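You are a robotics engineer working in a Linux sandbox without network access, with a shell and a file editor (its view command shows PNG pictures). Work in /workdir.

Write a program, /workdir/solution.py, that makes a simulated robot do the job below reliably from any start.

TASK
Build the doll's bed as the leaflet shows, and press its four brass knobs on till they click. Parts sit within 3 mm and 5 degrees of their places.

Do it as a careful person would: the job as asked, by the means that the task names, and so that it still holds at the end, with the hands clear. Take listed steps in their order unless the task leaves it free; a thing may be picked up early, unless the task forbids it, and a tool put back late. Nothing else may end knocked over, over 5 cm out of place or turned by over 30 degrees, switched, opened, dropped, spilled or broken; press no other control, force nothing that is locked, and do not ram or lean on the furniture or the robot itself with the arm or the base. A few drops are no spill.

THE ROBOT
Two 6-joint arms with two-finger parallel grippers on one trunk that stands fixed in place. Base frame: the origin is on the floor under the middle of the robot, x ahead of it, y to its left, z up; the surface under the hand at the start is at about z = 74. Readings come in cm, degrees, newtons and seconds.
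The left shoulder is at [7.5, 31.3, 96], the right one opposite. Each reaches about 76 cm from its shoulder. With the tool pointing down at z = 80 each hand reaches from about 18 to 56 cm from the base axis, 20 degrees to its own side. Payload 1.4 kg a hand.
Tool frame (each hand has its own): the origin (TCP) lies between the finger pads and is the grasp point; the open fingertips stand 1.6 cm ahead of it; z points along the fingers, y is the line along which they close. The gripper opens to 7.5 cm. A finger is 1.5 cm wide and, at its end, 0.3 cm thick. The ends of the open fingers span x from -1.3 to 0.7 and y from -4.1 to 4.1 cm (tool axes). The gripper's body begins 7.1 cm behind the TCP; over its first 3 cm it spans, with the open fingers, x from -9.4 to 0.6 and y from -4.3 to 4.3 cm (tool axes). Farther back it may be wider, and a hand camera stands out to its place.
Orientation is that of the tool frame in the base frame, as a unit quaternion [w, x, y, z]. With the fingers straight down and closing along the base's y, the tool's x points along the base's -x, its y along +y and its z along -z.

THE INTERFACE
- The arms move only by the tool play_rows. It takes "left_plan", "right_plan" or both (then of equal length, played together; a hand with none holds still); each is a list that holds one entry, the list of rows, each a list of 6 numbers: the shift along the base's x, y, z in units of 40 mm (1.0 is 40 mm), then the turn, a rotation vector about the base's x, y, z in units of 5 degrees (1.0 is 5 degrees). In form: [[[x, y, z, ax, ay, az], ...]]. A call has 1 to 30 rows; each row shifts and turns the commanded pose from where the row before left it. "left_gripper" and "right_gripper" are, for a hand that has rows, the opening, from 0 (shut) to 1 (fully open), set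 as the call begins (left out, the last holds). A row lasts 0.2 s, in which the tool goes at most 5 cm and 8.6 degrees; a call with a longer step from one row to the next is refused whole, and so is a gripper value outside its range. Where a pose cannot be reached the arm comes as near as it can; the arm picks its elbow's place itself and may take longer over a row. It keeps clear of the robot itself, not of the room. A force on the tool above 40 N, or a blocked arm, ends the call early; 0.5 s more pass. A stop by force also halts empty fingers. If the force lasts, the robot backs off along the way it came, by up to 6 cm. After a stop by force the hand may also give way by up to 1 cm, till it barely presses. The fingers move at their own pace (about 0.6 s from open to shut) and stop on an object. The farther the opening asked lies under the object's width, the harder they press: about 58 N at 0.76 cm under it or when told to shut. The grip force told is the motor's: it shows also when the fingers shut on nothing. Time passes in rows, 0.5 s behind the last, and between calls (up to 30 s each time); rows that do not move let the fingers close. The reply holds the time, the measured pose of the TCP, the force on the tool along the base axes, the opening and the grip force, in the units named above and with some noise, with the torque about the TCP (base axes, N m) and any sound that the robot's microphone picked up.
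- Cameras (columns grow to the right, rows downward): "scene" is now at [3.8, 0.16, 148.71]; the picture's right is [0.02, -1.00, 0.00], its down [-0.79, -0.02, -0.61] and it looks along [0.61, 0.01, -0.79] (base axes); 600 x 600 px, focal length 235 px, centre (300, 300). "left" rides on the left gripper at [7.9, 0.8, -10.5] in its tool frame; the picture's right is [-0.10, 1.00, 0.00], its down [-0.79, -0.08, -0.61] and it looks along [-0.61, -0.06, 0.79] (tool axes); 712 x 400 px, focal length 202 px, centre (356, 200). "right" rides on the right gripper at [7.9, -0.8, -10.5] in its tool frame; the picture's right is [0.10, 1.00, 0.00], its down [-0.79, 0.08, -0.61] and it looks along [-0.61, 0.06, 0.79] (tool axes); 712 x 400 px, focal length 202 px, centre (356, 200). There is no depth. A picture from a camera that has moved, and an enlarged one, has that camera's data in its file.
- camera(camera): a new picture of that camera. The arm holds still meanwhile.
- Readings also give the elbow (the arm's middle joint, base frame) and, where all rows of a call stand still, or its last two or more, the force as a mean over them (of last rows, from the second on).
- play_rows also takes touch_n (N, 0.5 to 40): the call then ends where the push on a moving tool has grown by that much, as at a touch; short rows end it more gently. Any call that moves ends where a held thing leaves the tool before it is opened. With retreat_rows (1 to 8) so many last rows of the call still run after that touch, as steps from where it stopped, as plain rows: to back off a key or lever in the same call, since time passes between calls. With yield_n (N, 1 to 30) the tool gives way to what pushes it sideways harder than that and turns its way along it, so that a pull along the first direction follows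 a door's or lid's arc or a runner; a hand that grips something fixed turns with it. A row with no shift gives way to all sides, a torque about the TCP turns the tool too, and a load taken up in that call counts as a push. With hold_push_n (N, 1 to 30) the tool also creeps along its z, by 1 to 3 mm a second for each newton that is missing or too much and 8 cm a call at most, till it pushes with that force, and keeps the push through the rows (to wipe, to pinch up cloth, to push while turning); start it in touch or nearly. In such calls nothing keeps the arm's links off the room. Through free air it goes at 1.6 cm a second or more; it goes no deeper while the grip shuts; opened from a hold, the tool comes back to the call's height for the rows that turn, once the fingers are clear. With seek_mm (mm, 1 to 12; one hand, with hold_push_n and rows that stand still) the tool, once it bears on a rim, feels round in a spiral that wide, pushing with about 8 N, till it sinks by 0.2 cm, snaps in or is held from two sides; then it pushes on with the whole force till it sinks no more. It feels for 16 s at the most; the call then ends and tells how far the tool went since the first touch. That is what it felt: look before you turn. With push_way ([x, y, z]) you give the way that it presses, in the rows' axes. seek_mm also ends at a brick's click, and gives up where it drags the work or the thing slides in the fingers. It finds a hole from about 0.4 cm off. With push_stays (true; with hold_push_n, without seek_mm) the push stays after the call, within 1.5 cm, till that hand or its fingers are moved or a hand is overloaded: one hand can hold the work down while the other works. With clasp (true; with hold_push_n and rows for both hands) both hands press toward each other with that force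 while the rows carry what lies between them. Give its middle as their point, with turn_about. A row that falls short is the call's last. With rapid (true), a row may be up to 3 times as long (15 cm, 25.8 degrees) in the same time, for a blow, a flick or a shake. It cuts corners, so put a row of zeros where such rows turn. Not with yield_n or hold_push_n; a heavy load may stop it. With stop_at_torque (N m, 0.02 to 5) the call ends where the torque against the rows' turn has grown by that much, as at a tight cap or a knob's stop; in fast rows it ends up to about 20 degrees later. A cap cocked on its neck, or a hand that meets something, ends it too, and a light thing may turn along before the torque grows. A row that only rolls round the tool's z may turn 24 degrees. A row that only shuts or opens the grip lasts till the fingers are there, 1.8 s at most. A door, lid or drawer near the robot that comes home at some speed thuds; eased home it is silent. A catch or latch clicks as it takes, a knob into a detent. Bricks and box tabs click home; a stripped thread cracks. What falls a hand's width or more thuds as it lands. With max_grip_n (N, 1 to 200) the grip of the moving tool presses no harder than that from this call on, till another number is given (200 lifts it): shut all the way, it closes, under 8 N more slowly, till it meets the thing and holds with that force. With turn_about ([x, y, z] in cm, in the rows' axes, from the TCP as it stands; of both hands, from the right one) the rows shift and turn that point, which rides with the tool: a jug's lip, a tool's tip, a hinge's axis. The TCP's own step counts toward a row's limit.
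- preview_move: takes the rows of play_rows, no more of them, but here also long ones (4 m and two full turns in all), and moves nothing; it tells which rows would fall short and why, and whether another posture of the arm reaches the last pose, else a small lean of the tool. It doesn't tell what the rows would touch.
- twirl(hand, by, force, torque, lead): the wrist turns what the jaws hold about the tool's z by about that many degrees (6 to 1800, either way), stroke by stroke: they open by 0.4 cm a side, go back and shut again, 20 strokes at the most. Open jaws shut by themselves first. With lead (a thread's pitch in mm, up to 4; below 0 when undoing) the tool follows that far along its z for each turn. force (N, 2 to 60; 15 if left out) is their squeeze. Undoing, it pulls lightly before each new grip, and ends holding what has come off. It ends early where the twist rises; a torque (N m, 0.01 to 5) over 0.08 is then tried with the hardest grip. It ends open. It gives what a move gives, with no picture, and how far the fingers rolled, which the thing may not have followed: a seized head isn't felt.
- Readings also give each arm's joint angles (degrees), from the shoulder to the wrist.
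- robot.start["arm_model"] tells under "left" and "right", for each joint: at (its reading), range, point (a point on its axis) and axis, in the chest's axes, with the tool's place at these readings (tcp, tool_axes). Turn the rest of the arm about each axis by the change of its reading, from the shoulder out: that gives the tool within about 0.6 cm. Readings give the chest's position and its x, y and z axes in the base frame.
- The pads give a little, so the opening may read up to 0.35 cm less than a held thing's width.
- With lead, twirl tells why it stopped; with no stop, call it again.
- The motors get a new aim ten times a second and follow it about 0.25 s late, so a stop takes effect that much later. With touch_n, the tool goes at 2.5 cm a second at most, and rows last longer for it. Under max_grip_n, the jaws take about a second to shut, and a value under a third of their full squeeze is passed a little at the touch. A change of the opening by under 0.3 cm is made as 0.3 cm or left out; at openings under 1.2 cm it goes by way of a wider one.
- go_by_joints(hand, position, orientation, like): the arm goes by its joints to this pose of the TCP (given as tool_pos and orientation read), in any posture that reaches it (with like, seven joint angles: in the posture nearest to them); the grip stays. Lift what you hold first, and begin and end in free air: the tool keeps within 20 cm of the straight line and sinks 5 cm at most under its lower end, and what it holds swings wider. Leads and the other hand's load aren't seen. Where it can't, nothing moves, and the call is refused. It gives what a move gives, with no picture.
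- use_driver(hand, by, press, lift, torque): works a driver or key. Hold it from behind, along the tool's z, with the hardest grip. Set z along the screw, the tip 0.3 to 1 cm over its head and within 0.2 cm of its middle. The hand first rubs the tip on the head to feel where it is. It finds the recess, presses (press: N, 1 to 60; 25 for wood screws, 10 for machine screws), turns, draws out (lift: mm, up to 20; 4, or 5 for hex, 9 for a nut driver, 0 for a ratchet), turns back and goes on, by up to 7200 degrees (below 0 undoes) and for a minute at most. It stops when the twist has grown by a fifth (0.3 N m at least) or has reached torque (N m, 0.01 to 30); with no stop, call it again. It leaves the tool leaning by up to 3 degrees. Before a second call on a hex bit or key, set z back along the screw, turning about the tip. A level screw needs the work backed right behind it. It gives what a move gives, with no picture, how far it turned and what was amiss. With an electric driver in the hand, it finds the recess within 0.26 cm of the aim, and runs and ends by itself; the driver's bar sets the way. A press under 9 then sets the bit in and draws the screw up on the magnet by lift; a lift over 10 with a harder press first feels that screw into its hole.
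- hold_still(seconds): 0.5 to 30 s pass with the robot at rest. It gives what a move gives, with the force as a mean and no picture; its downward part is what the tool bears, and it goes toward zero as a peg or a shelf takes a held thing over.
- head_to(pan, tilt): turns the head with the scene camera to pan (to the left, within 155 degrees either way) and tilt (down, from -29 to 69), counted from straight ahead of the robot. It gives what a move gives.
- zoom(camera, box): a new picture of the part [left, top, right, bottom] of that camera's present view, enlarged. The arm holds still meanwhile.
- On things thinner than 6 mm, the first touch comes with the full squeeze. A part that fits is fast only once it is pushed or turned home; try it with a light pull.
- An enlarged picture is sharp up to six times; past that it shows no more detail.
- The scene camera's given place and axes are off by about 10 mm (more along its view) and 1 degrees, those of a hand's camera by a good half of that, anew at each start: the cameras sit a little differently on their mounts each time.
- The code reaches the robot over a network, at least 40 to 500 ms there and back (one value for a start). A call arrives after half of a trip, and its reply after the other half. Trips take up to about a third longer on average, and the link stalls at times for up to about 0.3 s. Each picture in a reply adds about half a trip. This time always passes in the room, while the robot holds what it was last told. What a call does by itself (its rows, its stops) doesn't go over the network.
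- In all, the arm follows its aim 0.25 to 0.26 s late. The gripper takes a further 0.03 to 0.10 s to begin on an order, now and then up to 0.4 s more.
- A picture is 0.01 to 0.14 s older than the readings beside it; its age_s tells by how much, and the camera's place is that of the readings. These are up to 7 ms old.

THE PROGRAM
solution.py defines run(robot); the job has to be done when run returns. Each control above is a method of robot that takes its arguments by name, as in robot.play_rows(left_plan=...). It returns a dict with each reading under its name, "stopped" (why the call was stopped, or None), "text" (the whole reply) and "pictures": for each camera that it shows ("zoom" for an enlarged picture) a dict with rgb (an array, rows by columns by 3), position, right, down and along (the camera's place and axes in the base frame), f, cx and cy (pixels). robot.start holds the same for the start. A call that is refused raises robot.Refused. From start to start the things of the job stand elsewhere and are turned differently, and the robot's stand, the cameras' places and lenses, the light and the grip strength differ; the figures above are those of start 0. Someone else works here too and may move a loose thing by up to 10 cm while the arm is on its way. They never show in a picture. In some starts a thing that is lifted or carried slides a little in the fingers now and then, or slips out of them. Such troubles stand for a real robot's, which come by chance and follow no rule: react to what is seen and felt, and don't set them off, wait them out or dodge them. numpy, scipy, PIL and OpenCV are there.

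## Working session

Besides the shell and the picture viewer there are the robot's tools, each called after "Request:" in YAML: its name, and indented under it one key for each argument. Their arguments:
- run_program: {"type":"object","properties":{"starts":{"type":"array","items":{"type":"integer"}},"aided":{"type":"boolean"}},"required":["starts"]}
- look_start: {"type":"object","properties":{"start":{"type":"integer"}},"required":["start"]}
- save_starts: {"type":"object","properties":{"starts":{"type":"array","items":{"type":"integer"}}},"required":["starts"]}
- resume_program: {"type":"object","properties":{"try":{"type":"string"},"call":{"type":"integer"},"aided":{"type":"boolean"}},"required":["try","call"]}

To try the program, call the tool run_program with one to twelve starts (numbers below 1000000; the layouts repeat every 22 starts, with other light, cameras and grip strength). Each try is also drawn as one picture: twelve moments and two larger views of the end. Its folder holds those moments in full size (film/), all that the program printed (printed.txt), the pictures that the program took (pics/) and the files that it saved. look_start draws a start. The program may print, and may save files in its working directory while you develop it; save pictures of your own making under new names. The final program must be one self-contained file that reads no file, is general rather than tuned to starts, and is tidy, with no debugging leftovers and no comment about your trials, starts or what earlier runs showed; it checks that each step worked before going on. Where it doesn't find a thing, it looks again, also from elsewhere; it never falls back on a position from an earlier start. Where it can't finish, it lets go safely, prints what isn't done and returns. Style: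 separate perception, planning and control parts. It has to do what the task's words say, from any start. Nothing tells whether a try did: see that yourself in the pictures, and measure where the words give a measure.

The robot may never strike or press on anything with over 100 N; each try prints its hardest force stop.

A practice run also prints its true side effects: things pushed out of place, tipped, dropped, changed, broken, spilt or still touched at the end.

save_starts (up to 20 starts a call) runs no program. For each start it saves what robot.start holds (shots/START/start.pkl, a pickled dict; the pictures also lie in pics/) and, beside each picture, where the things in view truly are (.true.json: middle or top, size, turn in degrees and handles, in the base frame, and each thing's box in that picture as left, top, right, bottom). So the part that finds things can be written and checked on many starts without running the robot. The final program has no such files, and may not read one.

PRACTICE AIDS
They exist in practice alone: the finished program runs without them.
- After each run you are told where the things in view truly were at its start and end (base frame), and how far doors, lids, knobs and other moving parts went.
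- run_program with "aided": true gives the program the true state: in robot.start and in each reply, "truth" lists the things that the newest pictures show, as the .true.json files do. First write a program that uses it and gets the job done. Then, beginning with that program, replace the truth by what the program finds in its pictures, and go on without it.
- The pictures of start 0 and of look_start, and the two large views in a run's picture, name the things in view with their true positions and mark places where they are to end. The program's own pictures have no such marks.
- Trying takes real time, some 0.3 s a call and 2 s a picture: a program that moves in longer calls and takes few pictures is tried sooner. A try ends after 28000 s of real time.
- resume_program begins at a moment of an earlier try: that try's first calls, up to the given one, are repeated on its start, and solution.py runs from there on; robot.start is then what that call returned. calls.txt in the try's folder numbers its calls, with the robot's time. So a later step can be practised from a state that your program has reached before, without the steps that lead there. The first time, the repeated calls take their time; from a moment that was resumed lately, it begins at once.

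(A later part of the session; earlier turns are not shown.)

Request:
run_program:
  starts: [44,45,46,47,48,50,51,53,57,58,61,63]
  aided: true

```text
start 44: the program ran to its end; ended at 1313 s after 927 calls; force stops 0; side effects: none; picture: runs/025_start44/film.png
truly, at the start (base frame, cm): short bed end middle [53.3, -15.5, 81.5], turned 13.0 degrees; side rail middle [47.5, 20.5, 76.4], turned 0.0 degrees; side rail middle [47.5, 25.2, 76.4], turned 0.0 degrees; bed slat middle [36.5, 39.1, 75.6], turned -90.0 degrees; bed slat middle [39.7, 36.0, 75.6], turned -90.0 degrees; bed slat middle [45.3, 42.6, 75.6], turned -89.0 degrees; bed slat middle [57.4, 34.8, 75.6], turned -9.0 degrees; bed slat middle [59.9, 45.9, 75.0], turned -176.0 degrees; tall heart panel middle [48.5, -36.0, 81.0], turned -90.0 degrees; short heart panel middle [48.5, -31.0, 78.5], turned -90.0 degrees; bed knob middle [45.7, -14.6, 76.0], turned -1.0 degrees; bed knob middle [34.6, -20.9, 76.0], turned 122.0 degrees; bed knob middle [37.4, -5.6, 76.0], turned -112.0 degrees; bed knob middle [44.5, -46.8, 75.4], turned -81.0 degrees; panel holder middle [48.5, -33.5, 76.3], turned -90.0 degrees; green felt board middle [49.0, 0.0, 74.4], turned -90.0 degrees
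truly, at the end (base frame, cm): short bed end middle [41.1, -16.8, 81.5], turned 90.0 degrees; side rail middle [35.3, -3.3, 80.9], turned -90.0 degrees; side rail middle [47.0, -3.3, 80.9], turned 90.0 degrees; bed slat middle [41.1, -8.1, 82.0], turned 180.0 degrees; bed slat middle [41.2, 1.5, 82.0], turned -180.0 degrees; bed slat middle [41.1, -12.9, 82.0], turned -180.0 degrees; bed slat middle [41.1, 6.3, 82.0], turned 0.0 degrees; bed slat middle [41.1, -3.3, 82.0], turned -180.0 degrees; tall heart panel middle [41.1, 10.2, 87.9], turned -90.0 degrees; short heart panel middle [41.1, -16.8, 85.4], turned -90.0 degrees; bed knob middle [32.7, 10.2, 92.8], turned -176.0 degrees; bed knob middle [49.7, 10.2, 92.8], turned 180.0 degrees; bed knob middle [49.6, -16.8, 88.8], turned -133.0 degrees; bed knob middle [32.6, -16.8, 88.8], turned 19.0 degrees
undone [] calls 927 pics 445 real 5153 cpu 116

start 45: the program ran to its end; ended at 1189 s after 974 calls; force stops 0; side effects: none; picture: runs/025_start45/film.png
truly, at the start (base frame, cm): short bed end middle [60.4, -25.1, 81.5], turned -85.0 degrees; side rail middle [52.5, 15.5, 76.4], turned 0.0 degrees; side rail middle [52.5, 20.2, 76.4], turned 0.0 degrees; bed slat middle [37.3, 31.8, 75.6], turned -112.0 degrees; bed slat middle [44.7, 31.0, 75.6], turned -90.0 degrees; bed slat middle [49.9, 31.0, 75.6], turned -90.0 degrees; bed slat middle [55.1, 31.0, 75.6], turned -90.0 degrees; bed slat middle [67.7, 29.1, 75.6], turned 85.0 degrees; tall heart panel middle [53.5, -41.0, 81.0], turned -90.0 degrees; short heart panel middle [53.5, -36.0, 78.5], turned -90.0 degrees; bed knob middle [41.4, -14.7, 76.0], turned 25.0 degrees; bed knob middle [34.4, -41.1, 75.1], turned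 84.0 degrees; bed knob middle [56.9, -16.8, 76.0], turned 53.0 degrees; bed knob middle [44.5, -28.5, 76.0], turned 48.0 degrees; panel holder middle [53.5, -38.5, 76.3], turned -90.0 degrees
truly, at the end (base frame, cm): short bed end middle [45.7, -20.2, 81.5], turned -91.0 degrees; side rail middle [40.1, -6.6, 80.9], turned -91.0 degrees; side rail middle [51.7, -6.8, 80.9], turned 89.0 degrees; bed slat middle [46.0, 2.9, 82.0], turned 180.0 degrees; bed slat middle [45.7, -16.3, 82.0], turned 179.0 degrees; bed slat middle [46.0, -1.9, 82.0], turned 179.0 degrees; bed slat middle [45.8, -11.5, 82.0], turned 180.0 degrees; bed slat middle [46.0, -6.7, 82.0], turned -1.0 degrees; tall heart panel middle [46.1, 6.7, 87.9], turned -91.0 degrees; short heart panel middle [45.7, -20.2, 85.4], turned -91.0 degrees; bed knob middle [54.2, -20.3, 88.8], turned -160.0 degrees; bed knob middle [37.2, -20.1, 88.8], turned -107.0 degrees; bed knob middle [54.6, 6.7, 92.8], turned 168.0 degrees; bed knob middle [37.6, 6.9, 92.8], turned 159.0 degrees
undone [] calls 974 pics 467 real 4160 cpu 124

start 46: the program ran to its end; ended at 1175 s after 913 calls; force stops 0; side effects: none; picture: runs/025_start46/film.png
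truly, at the start (base frame, cm): short bed end middle [60.2, -22.0, 81.5], turned 5.0 degrees; side rail middle [52.5, 15.5, 76.4], turned 0.0 degrees; side rail middle [52.5, 20.2, 76.4], turned 0.0 degrees; bed slat middle [39.5, 31.0, 75.6], turned -90.0 degrees; bed slat middle [48.2, 40.8, 74.7], turned 176.0 degrees; bed slat middle [49.9, 31.0, 75.6], turned -90.0 degrees; bed slat middle [55.1, 31.0, 75.6], turned -90.0 degrees; bed slat middle [68.2, 34.7, 75.6], turned -23.0 degrees; tall heart panel middle [53.5, -41.0, 81.0], turned -90.0 degrees; short heart panel middle [53.5, -36.0, 78.5], turned -90.0 degrees; bed knob middle [41.0, 9.0, 76.0], turned 104.0 degrees; bed knob middle [39.9, -16.2, 76.0], turned 84.0 degrees; bed knob middle [50.9, -3.3, 76.0], turned -44.0 degrees; bed knob middle [37.9, -12.0, 76.0], turned -18.0 degrees; green felt board middle [54.0, -5.0, 74.4], turned -90.0 degrees; tall bed end middle [61.0, 8.5, 83.5], turned -90.0 degrees
truly, at the end (base frame, cm): short bed end middle [46.1, -21.9, 81.5], turned 90.0 degrees; side rail middle [40.4, -8.4, 80.9], turned -90.0 degrees; side rail middle [52.0, -8.4, 80.9], turned 90.0 degrees; bed slat middle [46.3, 1.2, 82.0], turned 180.0 degrees; bed slat middle [46.1, -8.4, 82.0], turned 180.0 degrees; bed slat middle [46.1, -18.0, 82.0], turned 180.0 degrees; bed slat middle [46.1, -3.6, 82.0], turned 180.0 degrees; bed slat middle [46.1, -13.2, 82.0], turned 0.0 degrees; tall heart panel middle [46.2, 5.0, 87.9], turned -90.0 degrees; short heart panel middle [46.1, -21.9, 85.4], turned -90.0 degrees; bed knob middle [37.7, 5.1, 92.8], turned 121.0 degrees; bed knob middle [37.6, -21.9, 88.8], turned 121.0 degrees; bed knob middle [54.6, -21.9, 88.8], turned 20.0 degrees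; bed knob middle [54.7, 5.0, 92.8], turned -130.0 degrees
undone [] calls 913 pics 442 real 3802 cpu 116

start 47: the program ran to its end; ended at 1737 s after 1298 calls; force stops 0; side effects: none; picture: runs/025_start47/film.png
truly, at the start (base frame, cm): short bed end middle [56.2, -9.0, 81.5], turned 179.0 degrees; side rail middle [52.5, 25.5, 76.4], turned 0.0 degrees; side rail middle [52.5, 30.2, 76.4], turned 0.0 degrees; bed slat middle [36.9, 46.6, 75.6], turned -91.0 degrees; bed slat middle [44.8, 8.6, 75.6], turned -78.0 degrees; bed slat middle [56.2, 10.3, 75.6], turned 153.0 degrees; bed slat middle [58.0, 40.7, 75.6], turned 76.0 degrees; bed slat middle [68.1, 40.3, 75.6], turned -50.0 degrees; tall heart panel middle [53.5, -31.0, 81.0], turned -90.0 degrees; short heart panel middle [53.5, -26.0, 78.5], turned -90.0 degrees; bed knob middle [45.0, -11.4, 76.0], turned 76.0 degrees; bed knob middle [38.3, -8.5, 76.0], turned -92.0 degrees; bed knob middle [40.8, -33.7, 76.0], turned -62.0 degrees; bed knob middle [49.8, -36.2, 76.0], turned -149.0 degrees; panel holder middle [53.5, -28.5, 76.3], turned -90.0 degrees; green felt board middle [54.0, 5.0, 74.4], turned -90.0 degrees
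truly, at the end (base frame, cm): short bed end middle [46.2, -14.9, 81.5], turned -90.0 degrees; side rail middle [40.5, -1.4, 80.9], turned -90.0 degrees; side rail middle [52.1, -1.4, 80.9], turned 90.0 degrees; bed slat middle [46.3, 3.3, 82.0], turned -180.0 degrees; bed slat middle [46.3, -11.0, 82.0], turned 0.0 degrees; bed slat middle [46.3, 8.2, 82.0], turned 180.0 degrees; bed slat middle [46.2, -6.2, 82.0], turned 0.0 degrees; bed slat middle [46.2, -1.4, 82.0], turned 0.0 degrees; tall heart panel middle [46.4, 12.0, 87.9], turned -90.0 degrees; short heart panel middle [46.2, -14.8, 85.4], turned -90.0 degrees; bed knob middle [54.7, -14.9, 88.8], turned -133.0 degrees; bed knob middle [37.8, 12.1, 92.8], turned -164.0 degrees; bed knob middle [54.8, 12.0, 92.8], turned -163.0 degrees; bed knob middle [37.7, -14.9, 88.8], turned 143.0 degrees
undone [] calls 1298 pics 570 real 5990 cpu 141

start 48: the program ran to its end; ended at 1341 s after 979 calls; force stops 0; side effects: none; picture: runs/025_start48/film.png
truly, at the start (base frame, cm): short bed end middle [39.7, -21.5, 81.5], turned 15.0 degrees; side rail middle [47.5, 10.5, 76.4], turned 0.0 degrees; side rail middle [47.5, 15.2, 76.4], turned 0.0 degrees; bed slat middle [36.4, 32.2, 75.6], turned 82.0 degrees; bed slat middle [36.6, 2.2, 75.6], turned -140.0 degrees; bed slat middle [42.0, 30.9, 75.6], turned -96.0 degrees; bed slat middle [63.1, 25.9, 75.6], turned -128.0 degrees; bed slat middle [55.3, 26.0, 75.6], turned -90.0 degrees; tall heart panel middle [48.5, -46.0, 81.0], turned -90.0 degrees; short heart panel middle [48.5, -41.0, 78.5], turned -90.0 degrees; bed knob middle [33.6, -50.8, 76.0], turned -90.0 degrees; bed knob middle [37.7, -55.9, 75.1], turned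 76.0 degrees; bed knob middle [28.8, -17.1, 75.1], turned 173.0 degrees; bed knob middle [31.6, -27.8, 76.0], turned -25.0 degrees; green felt board middle [49.0, -10.0, 74.4], turned -90.0 degrees; tall bed end middle [56.0, 3.5, 83.5], turned -90.0 degrees
truly, at the end (base frame, cm): short bed end middle [41.4, -25.4, 81.5], turned 90.0 degrees; side rail middle [47.2, -11.9, 80.9], turned 90.0 degrees; side rail middle [35.6, -12.0, 80.9], turned -90.0 degrees; bed slat middle [41.4, -21.5, 82.0], turned 0.0 degrees; bed slat middle [41.3, -2.4, 82.0], turned -180.0 degrees; bed slat middle [41.4, -7.2, 82.0], turned -180.0 degrees; bed slat middle [41.5, -11.9, 82.0], turned -180.0 degrees; bed slat middle [41.4, -16.7, 82.0], turned 0.0 degrees; tall heart panel middle [41.3, 1.5, 87.9], turned -90.0 degrees; short heart panel middle [41.4, -25.4, 85.4], turned -90.0 degrees; bed knob middle [32.9, -25.5, 88.8], turned 105.0 degrees; bed knob middle [49.9, -25.4, 88.8], turned -156.0 degrees; bed knob middle [49.8, 1.6, 92.8], turned 133.0 degrees; bed knob middle [32.8, 1.5, 92.8], turned 168.0 degrees
undone [] calls 979 pics 482 real 4499 cpu 127

start 50: the program ran to its end; ended at 1757 s after 1244 calls; force stops 0; side effects: none; picture: runs/025_start50/film.png
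truly, at the start (base frame, cm): short bed end middle [52.6, 1.7, 81.5], turned 136.0 degrees; side rail middle [60.3, 49.5, 76.4], turned 89.0 degrees; side rail middle [47.5, 30.2, 76.4], turned 0.0 degrees; bed slat middle [48.6, 47.9, 75.6], turned 119.0 degrees; bed slat middle [39.7, 41.0, 75.6], turned -90.0 degrees; bed slat middle [46.0, 25.0, 75.6], turned -172.0 degrees; bed slat middle [29.7, 14.7, 74.7], turned 92.0 degrees; bed slat middle [55.3, 41.0, 75.6], turned -90.0 degrees; tall heart panel middle [48.5, -31.0, 81.0], turned -90.0 degrees; short heart panel middle [48.5, -26.0, 78.5], turned -90.0 degrees; bed knob middle [31.3, -20.8, 76.0], turned -22.0 degrees; bed knob middle [48.2, -10.2, 76.0], turned -86.0 degrees; bed knob middle [34.5, -13.7, 76.0], turned 74.0 degrees; bed knob middle [29.5, -32.4, 75.1], turned 127.0 degrees; panel holder middle [48.5, -28.5, 76.3], turned -90.0 degrees; tall bed end middle [56.0, 18.5, 83.5], turned -90.0 degrees
truly, at the end (base frame, cm): short bed end middle [41.3, -11.8, 81.5], turned 91.0 degrees; side rail middle [35.4, 1.6, 80.9], turned 90.0 degrees; side rail middle [47.0, 1.7, 80.9], turned -90.0 degrees; bed slat middle [41.2, -3.1, 82.0], turned -179.0 degrees; bed slat middle [41.1, 6.5, 82.0], turned -179.0 degrees; bed slat middle [41.2, -7.9, 82.0], turned -179.0 degrees; bed slat middle [41.1, 11.2, 82.0], turned -179.0 degrees; bed slat middle [41.1, 1.7, 82.0], turned -179.0 degrees; tall heart panel middle [41.1, 15.1, 87.9], turned -90.0 degrees; short heart panel middle [41.2, -11.8, 85.4], turned -89.0 degrees; bed knob middle [32.6, 15.1, 92.8], turned -105.0 degrees; bed knob middle [49.6, 15.2, 92.8], turned 138.0 degrees; bed knob middle [49.8, -11.7, 88.8], turned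 -155.0 degrees; bed knob middle [32.8, -12.0, 88.8], turned 106.0 degrees; tall bed end middle [41.1, 15.1, 83.5], turned -90.0 degrees
undone [] calls 1244 pics 598 real 5981 cpu 154

start 51: the program ran to its end; ended at 1300 s after 931 calls; force stops 0; side effects: none; picture: runs/025_start51/film.png
truly, at the start (base frame, cm): short bed end middle [50.0, -21.5, 81.5], turned -90.0 degrees; side rail middle [51.3, -3.8, 76.4], turned -131.0 degrees; side rail middle [51.7, 24.9, 76.4], turned 7.0 degrees; bed slat middle [34.2, 4.9, 75.6], turned 63.0 degrees; bed slat middle [63.2, 37.8, 75.6], turned 93.0 degrees; bed slat middle [35.7, 39.3, 75.6], turned 64.0 degrees; bed slat middle [42.7, 19.5, 75.6], turned -177.0 degrees; bed slat middle [55.3, 36.0, 75.6], turned -90.0 degrees; tall heart panel middle [48.5, -36.0, 81.0], turned -90.0 degrees; short heart panel middle [48.5, -31.0, 78.5], turned -90.0 degrees; bed knob middle [29.4, -20.3, 75.1], turned 12.0 degrees; bed knob middle [29.0, -43.0, 75.1], turned 137.0 degrees; bed knob middle [37.0, -14.5, 76.0], turned -150.0 degrees; bed knob middle [50.8, -47.7, 75.1], turned -106.0 degrees; panel holder middle [48.5, -33.5, 76.3], turned -90.0 degrees
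truly, at the end (base frame, cm): short bed end middle [41.9, -19.8, 81.5], turned -88.0 degrees; side rail middle [47.4, -6.2, 80.9], turned -89.0 degrees; side rail middle [35.8, -6.5, 80.9], turned -89.0 degrees; bed slat middle [41.5, -1.5, 82.0], turned -178.0 degrees; bed slat middle [41.6, -6.3, 82.0], turned 1.0 degrees; bed slat middle [41.4, 3.3, 82.0], turned 1.0 degrees; bed slat middle [41.9, -15.9, 82.0], turned -178.0 degrees; bed slat middle [41.7, -11.1, 82.0], turned -179.0 degrees; tall heart panel middle [41.4, 7.1, 87.9], turned -89.0 degrees; short heart panel middle [41.9, -19.7, 85.4], turned -89.0 degrees; bed knob middle [32.9, 7.0, 92.8], turned 170.0 degrees; bed knob middle [50.4, -19.6, 88.8], turned -71.0 degrees; bed knob middle [49.9, 7.3, 92.8], turned -124.0 degrees; bed knob middle [33.4, -20.0, 88.8], turned -85.0 degrees
undone [] calls 931 pics 469 real 4350 cpu 121

start 53: the program ran to its end; ended at 668 s after 592 calls; force stops 0; side effects: none; picture: runs/025_start53/film.png
truly, at the start (base frame, cm): short bed end middle [50.6, -16.2, 81.5], turned -105.0 degrees; side rail middle [52.5, 25.5, 76.4], turned 0.0 degrees; side rail middle [52.5, 30.2, 76.4], turned 0.0 degrees; bed slat middle [39.5, 41.0, 75.6], turned -90.0 degrees; bed slat middle [44.7, 41.0, 75.6], turned -90.0 degrees; bed slat middle [42.8, 16.0, 75.6], turned 174.0 degrees; bed slat middle [55.1, 41.0, 75.6], turned -90.0 degrees; bed slat middle [65.5, 48.4, 75.6], turned 44.0 degrees; tall heart panel middle [53.5, -31.0, 81.0], turned -90.0 degrees; short heart panel middle [53.5, -26.0, 78.5], turned -90.0 degrees; bed knob middle [53.8, -1.1, 76.0], turned 159.0 degrees; bed knob middle [40.0, 8.3, 76.0], turned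 -7.0 degrees; bed knob middle [42.1, -29.1, 76.0], turned -62.0 degrees; bed knob middle [48.6, -40.8, 75.1], turned -115.0 degrees; panel holder middle [53.5, -28.5, 76.3], turned -90.0 degrees
truly, at the end (base frame, cm): short bed end middle [46.0, -15.3, 81.5], turned -110.0 degrees; side rail middle [52.5, 25.5, 76.4], turned 0.0 degrees; side rail middle [51.9, -3.5, 81.7], turned 87.0 degrees; bed slat middle [39.5, 41.0, 75.6], turned -90.0 degrees; bed slat middle [44.7, 41.0, 75.6], turned -90.0 degrees; bed slat middle [50.7, 42.5, 75.6], turned -83.0 degrees; bed slat middle [55.1, 41.0, 75.6], turned -90.0 degrees; bed slat middle [65.5, 48.4, 75.6], turned 44.0 degrees; tall heart panel middle [53.5, -31.0, 81.0], turned -90.0 degrees; short heart panel middle [53.5, -26.0, 78.5], turned -90.0 degrees; bed knob middle [38.0, -26.1, 76.0], turned -174.0 degrees; bed knob middle [38.5, -36.8, 76.0], turned -158.0 degrees; bed knob middle [42.0, -29.1, 76.0], turned -151.0 degrees; bed knob middle [48.6, -40.8, 75.1], turned -115.0 degrees
undone ["the far rail isn't in", "the near rail isn't in"] calls 592 pics 205 real 2070 cpu 54

start 57: the program ran to its end; ended at 1477 s after 1344 calls; force stops 0; side effects: none; picture: runs/025_start57/film.png
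truly, at the start (base frame, cm): short bed end middle [51.2, -20.1, 81.5], turned 78.0 degrees; side rail middle [47.5, 10.5, 76.4], turned 0.0 degrees; side rail middle [47.5, 15.2, 76.4], turned 0.0 degrees; bed slat middle [39.1, 23.6, 75.6], turned -132.0 degrees; bed slat middle [49.5, 31.7, 75.6], turned -78.0 degrees; bed slat middle [31.7, 1.7, 75.6], turned 72.0 degrees; bed slat middle [56.9, 19.9, 75.6], turned 172.0 degrees; bed slat middle [60.1, 32.5, 75.6], turned -94.0 degrees; tall heart panel middle [48.5, -46.0, 81.0], turned -90.0 degrees; short heart panel middle [48.5, -41.0, 78.5], turned -90.0 degrees; bed knob middle [31.2, -11.1, 76.0], turned 21.0 degrees; bed knob middle [53.7, -52.0, 76.0], turned 86.0 degrees; bed knob middle [38.4, -22.5, 76.0], turned -120.0 degrees; bed knob middle [42.8, -12.2, 76.0], turned -151.0 degrees; panel holder middle [48.5, -43.5, 76.3], turned -90.0 degrees; tall bed end middle [56.0, 3.5, 83.5], turned -90.0 degrees
truly, at the end (base frame, cm): short bed end middle [41.1, -28.4, 81.5], turned 90.0 degrees; side rail middle [46.9, -14.9, 80.9], turned 90.0 degrees; side rail middle [35.3, -14.9, 80.9], turned 90.0 degrees; bed slat middle [41.1, -5.3, 82.0], turned -180.0 degrees; bed slat middle [41.1, -10.1, 82.0], turned 0.0 degrees; bed slat middle [41.1, -24.5, 82.0], turned -180.0 degrees; bed slat middle [41.1, -19.7, 82.0], turned -180.0 degrees; bed slat middle [41.1, -14.9, 82.0], turned -179.0 degrees; tall heart panel middle [41.2, -1.4, 87.9], turned -90.0 degrees; short heart panel middle [41.0, -28.4, 85.4], turned -89.0 degrees; bed knob middle [49.6, -1.4, 92.8], turned 137.0 degrees; bed knob middle [32.6, -28.5, 88.8], turned 121.0 degrees; bed knob middle [32.6, -1.5, 92.8], turned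 170.0 degrees; bed knob middle [49.6, -28.3, 88.8], turned -144.0 degrees
undone [] calls 1344 pics 732 real 5590 cpu 184

start 58: the program ran to its end; ended at 717 s after 500 calls; force stops 0; side effects: none; picture: runs/025_start58/film.png
truly, at the start (base frame, cm): short bed end middle [53.4, -4.6, 81.5], turned -141.0 degrees; side rail middle [52.5, 30.5, 76.4], turned 0.0 degrees; side rail middle [52.5, 35.2, 76.4], turned 0.0 degrees; bed slat middle [40.5, 20.4, 75.6], turned -33.0 degrees; bed slat middle [43.7, 47.7, 75.6], turned -102.0 degrees; bed slat middle [49.9, 46.0, 75.6], turned -90.0 degrees; bed slat middle [55.1, 46.0, 75.6], turned -90.0 degrees; bed slat middle [67.1, 42.0, 75.6], turned 166.0 degrees; tall heart panel middle [53.5, -26.0, 81.0], turned -90.0 degrees; short heart panel middle [53.5, -21.0, 78.5], turned -90.0 degrees; bed knob middle [58.0, -38.1, 75.1], turned 81.0 degrees; bed knob middle [42.3, 0.8, 76.0], turned 167.0 degrees; bed knob middle [41.4, -9.2, 76.0], turned 110.0 degrees; bed knob middle [40.6, -20.8, 76.0], turned 176.0 degrees; panel holder middle [53.5, -23.5, 76.3], turned -90.0 degrees
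truly, at the end (base frame, cm): short bed end middle [46.2, -11.4, 81.5], turned -90.0 degrees; side rail middle [52.1, 2.2, 80.9], turned 90.0 degrees; side rail middle [40.4, 2.1, 80.9], turned -90.0 degrees; bed slat middle [44.9, 17.2, 75.6], turned -34.0 degrees; bed slat middle [46.2, 11.7, 82.0], turned -179.0 degrees; bed slat middle [46.1, -7.4, 82.0], turned -180.0 degrees; bed slat middle [46.2, 6.9, 82.0], turned -180.0 degrees; bed slat middle [46.2, -2.7, 82.0], turned -180.0 degrees; tall heart panel middle [53.5, -26.0, 81.0], turned -90.0 degrees; short heart panel middle [53.5, -21.0, 78.5], turned -90.0 degrees; bed knob middle [58.0, -38.1, 75.1], turned 81.0 degrees; bed knob middle [37.8, 49.7, 76.0], turned -110.0 degrees; bed knob middle [38.6, -31.6, 76.0], turned -143.0 degrees; bed knob middle [40.6, -20.9, 76.0], turned -95.0 degrees
undone ["the slat 3 isn't in", "the tall panel isn't in"] calls 500 pics 264 real 2265 cpu 74

start 61: the program ran to its end; ended at 1181 s after 983 calls; force stops 0; side effects: bed head panel is still touched; picture: runs/025_start61/film.png
truly, at the start (base frame, cm): short bed end middle [63.0, -15.6, 81.5], turned 73.0 degrees; side rail middle [52.5, 20.5, 76.4], turned 0.0 degrees; side rail middle [52.5, 25.2, 76.4], turned 0.0 degrees; bed slat middle [39.5, 36.0, 75.6], turned -90.0 degrees; bed slat middle [44.7, 36.0, 75.6], turned -90.0 degrees; bed slat middle [49.9, 36.0, 75.6], turned -90.0 degrees; bed slat middle [55.1, 36.0, 75.6], turned -90.0 degrees; bed slat middle [65.2, 37.6, 75.6], turned -132.0 degrees; tall heart panel middle [53.5, -36.0, 81.0], turned -90.0 degrees; short heart panel middle [53.5, -31.0, 78.5], turned -90.0 degrees; bed knob middle [42.4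, -46.2, 75.1], turned 89.0 degrees; bed knob middle [48.0, -7.0, 76.0], turned 173.0 degrees; bed knob middle [41.5, -20.9, 76.0], turned 101.0 degrees; bed knob middle [48.7, -25.5, 76.0], turned 96.0 degrees; tall bed end middle [61.0, 13.5, 83.5], turned -90.0 degrees; panel holder middle [53.5, -33.5, 76.3], turned -90.0 degrees
truly, at the end (base frame, cm): short bed end middle [45.7, -15.7, 81.5], turned 89.0 degrees; side rail middle [40.2, -2.1, 80.9], turned -91.0 degrees; side rail middle [51.8, -2.4, 80.9], turned 89.0 degrees; bed slat middle [46.2, 7.4, 82.0], turned 179.0 degrees; bed slat middle [45.9, -11.8, 82.0], turned 179.0 degrees; bed slat middle [46.0, 2.6, 82.0], turned 179.0 degrees; bed slat middle [45.9, -7.0, 82.0], turned 179.0 degrees; bed slat middle [46.1, -2.3, 82.0], turned 179.0 degrees; tall heart panel middle [54.0, -35.9, 85.7], turned -90.0 degrees; short heart panel middle [53.5, -30.9, 78.5], turned -90.0 degrees; bed knob middle [42.4, -46.2, 75.1], turned 89.0 degrees; bed knob middle [38.3, -31.2, 76.0], turned 5.0 degrees; bed knob middle [41.4, -20.9, 76.0], turned -170.0 degrees; bed knob middle [48.6, -25.6, 76.0], turned -174.0 degrees; panel holder middle [53.5, -33.4, 76.3], turned -90.0 degrees; green felt board middle [54.0, 0.0, 74.4], turned -90.0 degrees
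undone ["the tall panel isn't in", "the short panel isn't in"] calls 983 pics 504 real 4430 cpu 117

start 63: the program ran to its end; ended at 811 s after 532 calls; force stops 0; side effects: none; picture: runs/025_start63/film.png
truly, at the start (base frame, cm): short bed end middle [58.6, -12.7, 81.5], turned -47.0 degrees; side rail middle [52.5, 25.5, 76.4], turned 0.0 degrees; side rail middle [69.8, 30.2, 76.4], turned -6.0 degrees; bed slat middle [35.3, 44.5, 75.4], turned -82.0 degrees; bed slat middle [44.7, 41.0, 75.6], turned -90.0 degrees; bed slat middle [48.7, 47.5, 75.6], turned 91.0 degrees; bed slat middle [55.1, 41.0, 75.6], turned -90.0 degrees; bed slat middle [67.4, 36.3, 75.6], turned 171.0 degrees; tall heart panel middle [53.5, -31.0, 81.0], turned -90.0 degrees; short heart panel middle [53.5, -26.0, 78.5], turned -90.0 degrees; bed knob middle [37.9, -2.5, 76.0], turned -101.0 degrees; bed knob middle [42.0, -16.6, 76.0], turned -120.0 degrees; bed knob middle [45.9, -1.4, 76.0], turned 41.0 degrees; bed knob middle [47.2, -40.7, 75.1], turned -94.0 degrees; panel holder middle [53.5, -28.5, 76.3], turned -90.0 degrees; tall bed end middle [61.0, 18.5, 83.5], turned -90.0 degrees
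truly, at the end (base frame, cm): short bed end middle [46.9, -14.8, 81.5], turned -90.0 degrees; side rail middle [52.6, -1.3, 80.9], turned 90.0 degrees; side rail middle [40.9, 1.5, 80.0], turned -90.0 degrees; bed slat middle [35.2, 44.5, 75.4], turned -83.0 degrees; bed slat middle [46.7, 5.9, 82.6], turned -179.0 degrees; bed slat middle [46.8, 8.1, 82.9], turned 3.0 degrees; bed slat middle [55.1, 41.0, 75.6], turned -90.0 degrees; bed slat middle [67.4, 36.3, 75.6], turned 171.0 degrees; tall heart panel middle [53.5, -31.0, 81.0], turned -90.0 degrees; short heart panel middle [53.5, -26.0, 78.5], turned -90.0 degrees; bed knob middle [38.2, -35.2, 76.0], turned 151.0 degrees; bed knob middle [38.5, -26.2, 76.0], turned 13.0 degrees; bed knob middle [39.0, 32.3, 76.0], turned -152.0 degrees; bed knob middle [47.2, -40.7, 75.1], turned -94.0 degrees
undone ["the slat 5 isn't in", "the slat 1 isn't in"] calls 532 pics 244 real 2585 cpu 61
```

```bash
cd /workdir; cat dev/ev.sh; for s in 53 58; do echo "=== $s"; grep -E "SETBACK|----|MOVE|FORGET|CONFIRM|!!|SHUNT|SQUARE|found" runs/025_start$s/log.txt | cut -c1-190; done
```

```text
#!/bin/bash
# ev.sh RUN [FROM TO] : events only
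awk -v a=${2:-0} -v b=${3:-99999} '$1>=a && $1<=b' /workdir/runs/$1/log.txt | grep -E "SETBACK|MOVE|SLIDE|CONFIRM|FORGET|!!|END|ENTER|PRESS |SQUARE|found|lookout None|Error" | sed 's/  */ /g; s/^ //; s/ slot (.*T\[/ T[/; s/ d\[.*//; s/ rough False//; s/\(\.[0-9]\)[0-9]/\1/g; s/ t0\.0)/)/g; s/,74\.9 / /g' | cut -d' ' -f1,3- | awk '{ if ($2=="ENTER") {e=e substr($3,1,1)} else { if (e!="") printf "%s ", e; e=""; print } }' | cut -c1-${4:-125}
=== 53
   8    8.2 found ['tall end(62.39,18.08,74.90 y179.2 t0.0)', 'short end(51.46,-16.52,74.90 y164.3 t0.0)', 'tall panel(54.14,-31.36,75.50 y-0.7 t0.0)', 'short panel(54.21,-26.36,75.50 y-0.8 
  17   30.2  ---- fill tall end
  17   30.2   MOVE slat (44.09,15.84,74.90 y172.3 t0.0) -> park (52.30,42.33,75.10 y96.9 t0.0) left cost 5.4 rough False lean 30
  31   62.1  ---- fill tall end
  31   62.1   MOVE knob (40.87,8.13,76.00 y-97.2 t93.6) -> park (39.06,-36.45,76.20 y-113.9 t90.0) right cost 4.2 rough False lean 19
  43   91.0  ---- fill tall end
  43   91.0   MOVE knob (55.29,-1.53,76.00 y68.8 t90.0) -> park (38.80,-26.99,76.20 y-156.1 t90.0) right cost 7.3 rough False lean 30
  55  115.0  ---- fill tall end
  55  115.0   MOVE tall end (62.71,17.90,74.90 y-1.2 t0.0) -> tall end (47.67,14.75,74.90 y-0.8 t0.0) left cost 1.9 rough False lean 30
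  95  156.5    CONFIRM True tall end (47.56,14.79,74.90 y-1.0 t0.0) slot (47.67,14.75,74.90 y-0.8 t0.0) T[46.2, 15.1, 83.5] y-90.0 t0 d[-1.36  0.31 -0.03]
  95  156.5  ---- fill short end
  95  156.5   MOVE short end (51.51,-16.67,74.90 y164.3 t0.0) -> short end (47.07,-12.20,74.90 y-1.0 t0.0) right cost 1.4 rough False lean 0
 129  191.8    CONFIRM True short end (47.00,-12.02,74.90 y-1.1 t0.0) slot (47.03,-12.05,74.90 y-1.1 t0.0) T[46.1, -11.8, 81.5] y-90.0 t0 d[-0.9   0.22 -0.03]
 129  191.8  ---- fill far rail
 129  191.8   MOVE rail (53.93,29.72,74.90 y178.9 t0.0) -> park (49.14,2.21,75.10 y-8.3 t0.0) left cost 5.1 rough False lean 15
 144  225.5  ---- fill far rail
 144  225.5   MOVE rail (49.14,2.21,74.90 y-8.3 t0.0) -> far rail (53.21,1.18,79.33 y89.4 t0.0) right cost 2.3 rough False lean 30
 198  279.1    CONFIRM False far rail (52.90,1.20,80.79 y88.7 t1.8) slot (53.01,1.13,79.33 y89.1 t0.0) T[51.8, 1.6, 82.3] y90.0 t2 d[-1.14  0.4   0.01] [0.06 0.22 1.51 0.09 0.01 1.4 ] T[46.1
 198  279.1 ---- shunt far rail
 200  286.1  SHUNT left lean 28
 215  306.2  CONFIRM False far rail (52.97,0.95,80.52 y88.9 t3.1) slot (53.12,0.96,79.33 y89.2 t0.0) T[51.8, 1.3, 82.0] y90.0 t7 d[-1.25  0.31 -0.02] [ 0.06  0.22  1.52 -0.07  0.07  0.86] T[
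 215  306.2 ---- shunt far rail
 215  306.2  SHUNT left lean 27
 230  319.8  CONFIRM False far rail (53.02,0.82,80.12 y88.9 t3.3) slot (53.12,0.85,79.33 y89.1 t0.0) T[51.9, 1.2, 81.7] y90.0 t4 d[-1.14  0.3   0.08] [ 0.04  0.16  1.54 -0.09  0.04  0.05] T[
 230  319.8 ---- shunt far rail
 230  319.8  SHUNT left lean 29
 245  333.9  CONFIRM False far rail (53.04,0.57,80.11 y88.9 t3.2) slot (53.12,0.58,79.33 y89.1 t0.0) T[51.9, 1.0, 81.7] y90.0 t4 d[-1.16  0.35  0.09] [ 0.05  0.14  1.51 -0.08  0.03  0.04] T[
 245  333.9 ---- shunt far rail
 245  333.9  SHUNT left lean 29
 262  350.4  CONFIRM False far rail (53.04,0.40,80.12 y88.9 t3.1) slot (53.13,0.44,79.33 y89.1 t0.0) T[51.9, 0.8, 81.7] y90.0 t4 d[-1.16  0.32  0.08] [ 0.03  0.13  1.5  -0.11  0.05  0.08] T[
 262  350.4 ---- shunt far rail
 262  350.4  SHUNT left lean 29
 278  365.5  CONFIRM False far rail (53.05,0.17,80.12 y88.9 t3.1) slot (53.14,0.20,79.33 y89.1 t0.0) T[51.9, 0.6, 81.7] y90.0 t4 d[-1.17  0.35  0.08] [ 0.04  0.13  1.5  -0.1   0.04  0.08] T[
 278  365.5 ---- shunt far rail
 278  365.5  SHUNT left lean 29
 294  380.7  CONFIRM False far rail (53.06,-0.09,80.11 y88.8 t3.1) slot (53.14,-0.05,79.33 y89.0 t0.0) T[51.9, 0.3, 81.7] y90.0 t4 d[-1.18  0.31  0.09] [ 0.04  0.12  1.48 -0.11  0.04  0.07] 
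 294  380.7 ---- shunt far rail
 294  380.7  SHUNT left lean 29
 311  397.8  CONFIRM False far rail (53.09,-0.42,80.10 y88.7 t3.1) slot (53.17,-0.37,79.33 y88.8 t0.0) T[51.9, 0.0, 81.7] y89.0 t4 d[-1.21  0.34  0.1 ] [ 0.03  0.11  1.47 -0.13  0.04  0.07] 
 311  397.8 ---- shunt far rail
 313  404.5  SHUNT right lean 29
 331  424.2  CONFIRM False far rail (53.10,-0.66,80.12 y88.6 t3.0) slot (53.17,-0.61,79.33 y88.7 t0.0) T[51.9, -0.3, 81.7] y89.0 t4 d[-1.21  0.28  0.08] [ 0.04  0.1   1.49 -0.13  0.05  0.1 ]
 331  424.2 ---- shunt far rail
 331  424.2  SHUNT right lean 30
 347  438.5  CONFIRM False far rail (53.11,-0.78,80.11 y88.5 t3.0) slot (53.17,-0.74,79.33 y88.7 t0.0) T[51.9, -0.4, 81.7] y89.0 t4 d[-1.21  0.3   0.09] [ 0.05  0.1   1.49 -0.12  0.04  0.08]
 347  438.5 ---- shunt far rail
 347  438.5  SHUNT right lean 30
 366  456.8  CONFIRM False far rail (53.11,-0.96,80.11 y88.4 t3.1) slot (53.17,-0.95,79.33 y88.6 t0.0) T[52.0, -0.6, 81.7] y89.0 t4 d[-1.12  0.28  0.09] [ 0.08  0.1   1.5  -0.11  0.02  0.06]
 366  456.8 ---- shunt far rail
 366  456.8  SHUNT right lean 30
 383  473.1  CONFIRM False far rail (53.10,-1.15,80.12 y88.3 t3.1) slot (53.16,-1.14,79.33 y88.4 t0.0) T[52.0, -0.8, 81.7] y89.0 t4 d[-1.11  0.27  0.08] [ 0.09  0.09  1.51 -0.12  0.02  0.06]
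 383  473.1 ---- shunt far rail
 383  473.1  SHUNT right lean 30
 403  492.9  CONFIRM False far rail (53.12,-1.46,80.12 y88.1 t3.1) slot (53.17,-1.46,79.33 y88.3 t0.0) T[52.0, -1.1, 81.7] y89.0 t4 d[-1.12  0.28  0.08] [ 0.1   0.1   1.53 -0.11  0.02  0.06]
 403  492.9 ---- shunt far rail
 403  492.9  SHUNT right lean 30
 421  509.1  CONFIRM False far rail (53.12,-1.64,80.12 y88.0 t3.1) slot (53.17,-1.63,79.33 y88.2 t0.0) T[52.0, -1.2, 81.7] y89.0 t4 d[-1.12  0.36  0.08] [ 0.11  0.07  1.51 -0.13  0.02  0.06]
 421  509.1 ---- shunt far rail
 421  509.1  SHUNT right lean 30
 441  527.6  CONFIRM False far rail (53.13,-1.85,80.12 y88.0 t3.1) slot (53.17,-1.86,79.33 y88.1 t0.0) T[52.0, -1.5, 81.7] y89.0 t4 d[-1.13  0.27  0.09] [ 0.12  0.07  1.51 -0.11  0.02  0.06]
 441  527.6 ---- shunt far rail
 441  527.6  SHUNT right lean 30
 458  542.2  CONFIRM False far rail (53.12,-2.08,80.12 y87.8 t3.1) slot (53.16,-2.09,79.33 y88.0 t0.0) T[52.0, -1.7, 81.7] y89.0 t3 d[-1.12  0.29  0.08] [ 0.15  0.07  1.52 -0.11  0.02  0.07]
 458  542.2 ---- shunt far rail
 458  542.2  SHUNT right lean 30
 475  556.2  CONFIRM False far rail (53.11,-2.34,80.12 y87.8 t3.0) slot (53.16,-2.36,79.33 y87.8 t0.0) T[52.0, -1.9, 81.7] y88.0 t3 d[-1.12  0.36  0.08] [ 0.14  0.06  1.5  -0.12  0.03  0.07]
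 475  556.2 ---- shunt far rail
 475  556.2  SHUNT right lean 30
 495  575.5  CONFIRM False far rail (53.10,-2.54,80.12 y87.6 t3.1) slot (53.14,-2.56,79.33 y87.7 t0.0) T[52.0, -2.1, 81.7] y88.0 t3 d[-1.1   0.36  0.08] [ 0.16  0.07  1.52 -0.12  0.01  0.06]
 495  575.5 ---- shunt far rail
 495  575.5  SHUNT right lean 30
 517  596.0  CONFIRM False far rail (53.10,-2.83,80.12 y87.3 t3.1) slot (53.13,-2.88,79.33 y87.5 t0.0) T[52.0, -2.4, 81.7] y88.0 t3 d[-1.1   0.35  0.08] [ 0.19  0.07  1.52 -0.1  -0.    0.06]
 517  596.0 ---- shunt far rail
 517  596.0  SHUNT right lean 30
 534  610.7  CONFIRM False far rail (53.08,-3.01,80.13 y87.3 t3.1) slot (53.12,-3.04,79.33 y87.4 t0.0) T[52.0, -2.6, 81.7] y88.0 t3 d[-1.08  0.33  0.08] [ 0.18  0.07  1.52 -0.12  0.01  0.08]
 534  610.7 ---- shunt far rail
 534  610.7  SHUNT right lean 31
 555  630.0  CONFIRM False far rail (53.07,-3.31,80.12 y87.1 t3.1) slot (53.11,-3.33,79.33 y87.2 t0.0) T[52.0, -2.9, 81.7] y88.0 t3 d[-1.06  0.33  0.08] [ 0.18  0.07  1.5  -0.13  0.02  0.08]
 555  630.0 ---- shunt far rail
 555  630.0  SHUNT right lean 31
 572  645.1  CONFIRM False far rail (53.06,-3.60,80.13 y86.7 t3.2) slot (53.11,-3.66,79.33 y87.0 t0.0) T[51.9, -3.2, 81.7] y88.0 t3 d[-1.15  0.32  0.07] [ 0.22  0.11  1.53 -0.11  0.    0.07]
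 572  645.1 ---- shunt far rail
 572  645.1  SHUNT right lean 31
 591  662.6  CONFIRM False far rail (53.03,-3.94,80.11 y86.5 t3.2) slot (53.07,-4.01,79.33 y86.7 t0.0) T[51.9, -3.5, 81.7] y87.0 t3 d[-1.12  0.36  0.09] [ 0.24  0.11  1.51 -0.11 -0.01  0.05]
=== 58
   8    9.1 found ['tall end(60.52,23.75,74.90 y0.7 t0.0)', 'short end(53.20,-4.50,74.90 y129.9 t0.0)', 'tall panel(53.52,-25.90,75.50 y0.8 t0.0)', 'short panel(53.44,-20.90,75.50 y0.7 t0.0)
  17   34.1  ---- fill tall end
  17   34.1   MOVE slat (39.93,20.44,74.90 y147.0 t0.0) -> park (38.21,46.49,75.10 y80.9 t0.0) left cost 4.2 rough False lean 15
  20   46.5  ---- fill tall end
  20   46.5   MOVE knob (41.45,-9.39,76.00 y22.2 t89.0) -> park (38.59,-31.36,76.20 y-113.9 t90.0) right cost 3.5 rough False lean 14
  36   84.8  ---- fill tall end
  36   84.8   MOVE knob (42.31,0.47,76.00 y79.2 t89.0) -> park (37.53,50.03,76.20 y-71.1 t90.0) left cost 6.0 rough False lean 46
  52  121.8  ---- fill tall end
  52  121.8   MOVE tall end (60.80,23.48,74.90 y1.2 t0.0) -> tall end (45.91,15.54,74.90 y0.7 t0.0) left cost 1.8 rough False lean 30
  81  155.8    CONFIRM True tall end (45.85,15.55,74.90 y0.7 t0.0) slot (45.91,15.54,74.90 y0.7 t0.0) T[46.3, 15.5, 83.5] y-90.0 t0 d[ 0.45 -0.05 -0.03]
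  81  155.8  ---- fill short end
  81  155.8   MOVE short end (53.26,-4.60,74.90 y129.9 t0.0) -> short end (46.19,-11.45,74.90 y0.7 t0.0) right cost 1.9 rough False lean 30
 122  206.9    CONFIRM True short end (46.16,-11.39,74.90 y0.5 t0.0) slot (46.13,-11.42,74.90 y0.6 t0.0) T[46.3, -11.3, 81.5] y-90.0 t0 d[ 0.14  0.09 -0.03]
 122  206.9  ---- fill far rail
 122  206.9   MOVE rail (51.87,30.43,74.90 y0.5 t0.0) -> park (47.70,3.50,75.10 y-4.3 t0.0) left cost 5.1 rough False lean 15
 137  245.1  ---- fill far rail
 137  245.1   MOVE rail (47.70,3.50,74.90 y-4.3 t0.0) -> far rail (51.81,2.12,79.33 y90.8 t0.0) right cost 2.3 rough False lean 30
 211  329.4    CONFIRM True far rail (51.77,2.18,79.32 y90.5 t0.2) slot (51.75,2.15,79.33 y90.5 t0.0) T[52.0, 2.1, 80.9] y90.0 t0 d[ 0.24 -0.08  0.08] [ 0.04 -0.02  0.01  0.02 -0.02 -0.02] T
 211  329.4  ---- fill near rail
 211  329.4   MOVE rail (51.87,34.94,74.90 y0.8 t0.0) -> near rail (40.15,2.01,79.33 y-89.5 t0.0) left cost 2.3 rough False lean 30
 258  388.9    CONFIRM True near rail (40.09,2.03,79.37 y90.4 t0.2) slot (40.12,1.98,79.33 y90.5 t0.0) T[40.4, 2.1, 80.9] y-90.0 t0 d[0.3  0.07 0.03] [ 0.1   0.03  0.04 -0.    0.02  0.04] T[
 258  388.9  ---- fill slat 5
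 258  388.9   MOVE slat (42.81,47.70,74.90 y80.2 t0.0) -> slat 5 (45.82,11.65,81.20 y0.2 t0.0) left cost 0.8 rough False lean 30
 299  447.7    CONFIRM True slat 5 (45.87,11.78,81.18 y0.9 t0.8) slot (45.92,11.70,81.14 y0.8 t0.0) T[46.2, 11.7, 82.0] y-180.0 t0 d[ 0.34 -0.07  0.07]
 299  447.7  ---- fill slat 1
 299  447.7   MOVE slat (49.08,46.12,74.90 y90.4 t0.0) -> slat 1 (46.08,-7.50,81.14 y0.8 t0.0) left cost 1.5 rough False lean 30
 340  504.8    CONFIRM True slat 1 (45.98,-7.37,81.21 y0.5 t0.3) slot (46.06,-7.41,81.18 y0.5 t0.0) T[46.1, -7.5, 82.0] y-180.0 t0 d[ 0.12 -0.12  0.04]
 340  504.8  ---- fill slat 4
 340  504.8   MOVE slat (54.20,46.12,74.90 y90.2 t0.0) -> slat 4 (45.94,6.99,81.19 y0.5 t0.0) left cost 1.2 rough False lean 30
 417  592.2    CONFIRM True slat 4 (45.90,7.00,81.19 y1.0 t0.5) slot (45.94,6.96,81.17 y0.8 t0.0) T[46.2, 6.9, 82.0] y-180.0 t0 d[ 0.3  -0.09  0.06]
 417  592.2  ---- fill slat 2
 417  592.2   MOVE slat (66.35,42.33,74.90 y166.7 t0.0) -> slat 2 (46.02,-2.64,81.15 y0.8 t0.0) left cost 2.1 rough False lean 42
 460  652.5    CONFIRM True slat 2 (45.98,-2.53,81.16 y1.0 t0.7) slot (46.03,-2.58,81.14 y0.9 t0.0) T[46.2, -2.7, 82.0] y-180.0 t0 d[ 0.22 -0.16  0.09]
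 460  652.5  ---- fill slat 3
 460  652.5   FORGET slat (46.19,15.98,76.40 y146.9 t180.0)
 464  664.7   found ['slat(44.61,17.25,74.90 y147.5 t0.0)']
 464  664.7   SETBACK no slat was within reach
 464  664.7 ---- take_stock
 469  669.1   FORGET knob (40.26,-30.06,76.00 y-105.6 t90.0)
 469  669.1   found ['knob(37.21,49.72,76.00 y92.4 t80.2)']
 469  669.1  ---- fill slat 3
 469  669.1   FORGET slat (44.50,17.19,74.90 y147.1 t0.0)
 471  674.4   found ['slat(44.71,17.13,74.90 y147.3 t0.0)']
 471  674.4   SETBACK no slat was within reach
 471  674.4 ---- take_stock
 476  678.9   FORGET knob (33.74,51.50,76.00 y175.6 t90.0)
 476  678.9   found ['knob(38.56,-31.53,76.00 y-156.9 t83.4)']
 476  678.9  ---- fill slat 3
 476  678.9   FORGET slat (44.51,17.17,74.90 y147.1 t0.0)
 478  684.2   found ['slat(44.76,17.09,74.90 y147.2 t0.0)']
 478  684.2   SETBACK no slat was within reach
 478  684.2 ---- take_stock
 483  688.6  ---- fill slat 3
 483  688.6   FORGET slat (44.51,17.17,74.90 y147.1 t0.0)
 485  693.8   found ['slat(44.27,17.39,74.90 y147.3 t0.0)']
 485  693.8   SETBACK no slat was within reach
 485  693.8 ---- take_stock
 490  698.1  ---- fill slat 3
 490  698.1   FORGET slat (44.46,17.20,74.90 y147.1 t0.0)
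 492  703.3   found ['slat(44.77,17.08,74.90 y147.2 t0.0)']
 492  703.3   SETBACK no slat was within reach
 492  703.3 ---- take_stock
 497  707.6  ---- fill slat 3
 497  707.6   FORGET slat (44.52,17.17,74.90 y147.1 t0.0)
 499  712.8   found ['slat(44.31,17.36,74.90 y147.2 t0.0)']
 499  712.8   SETBACK no slat was within reach
```

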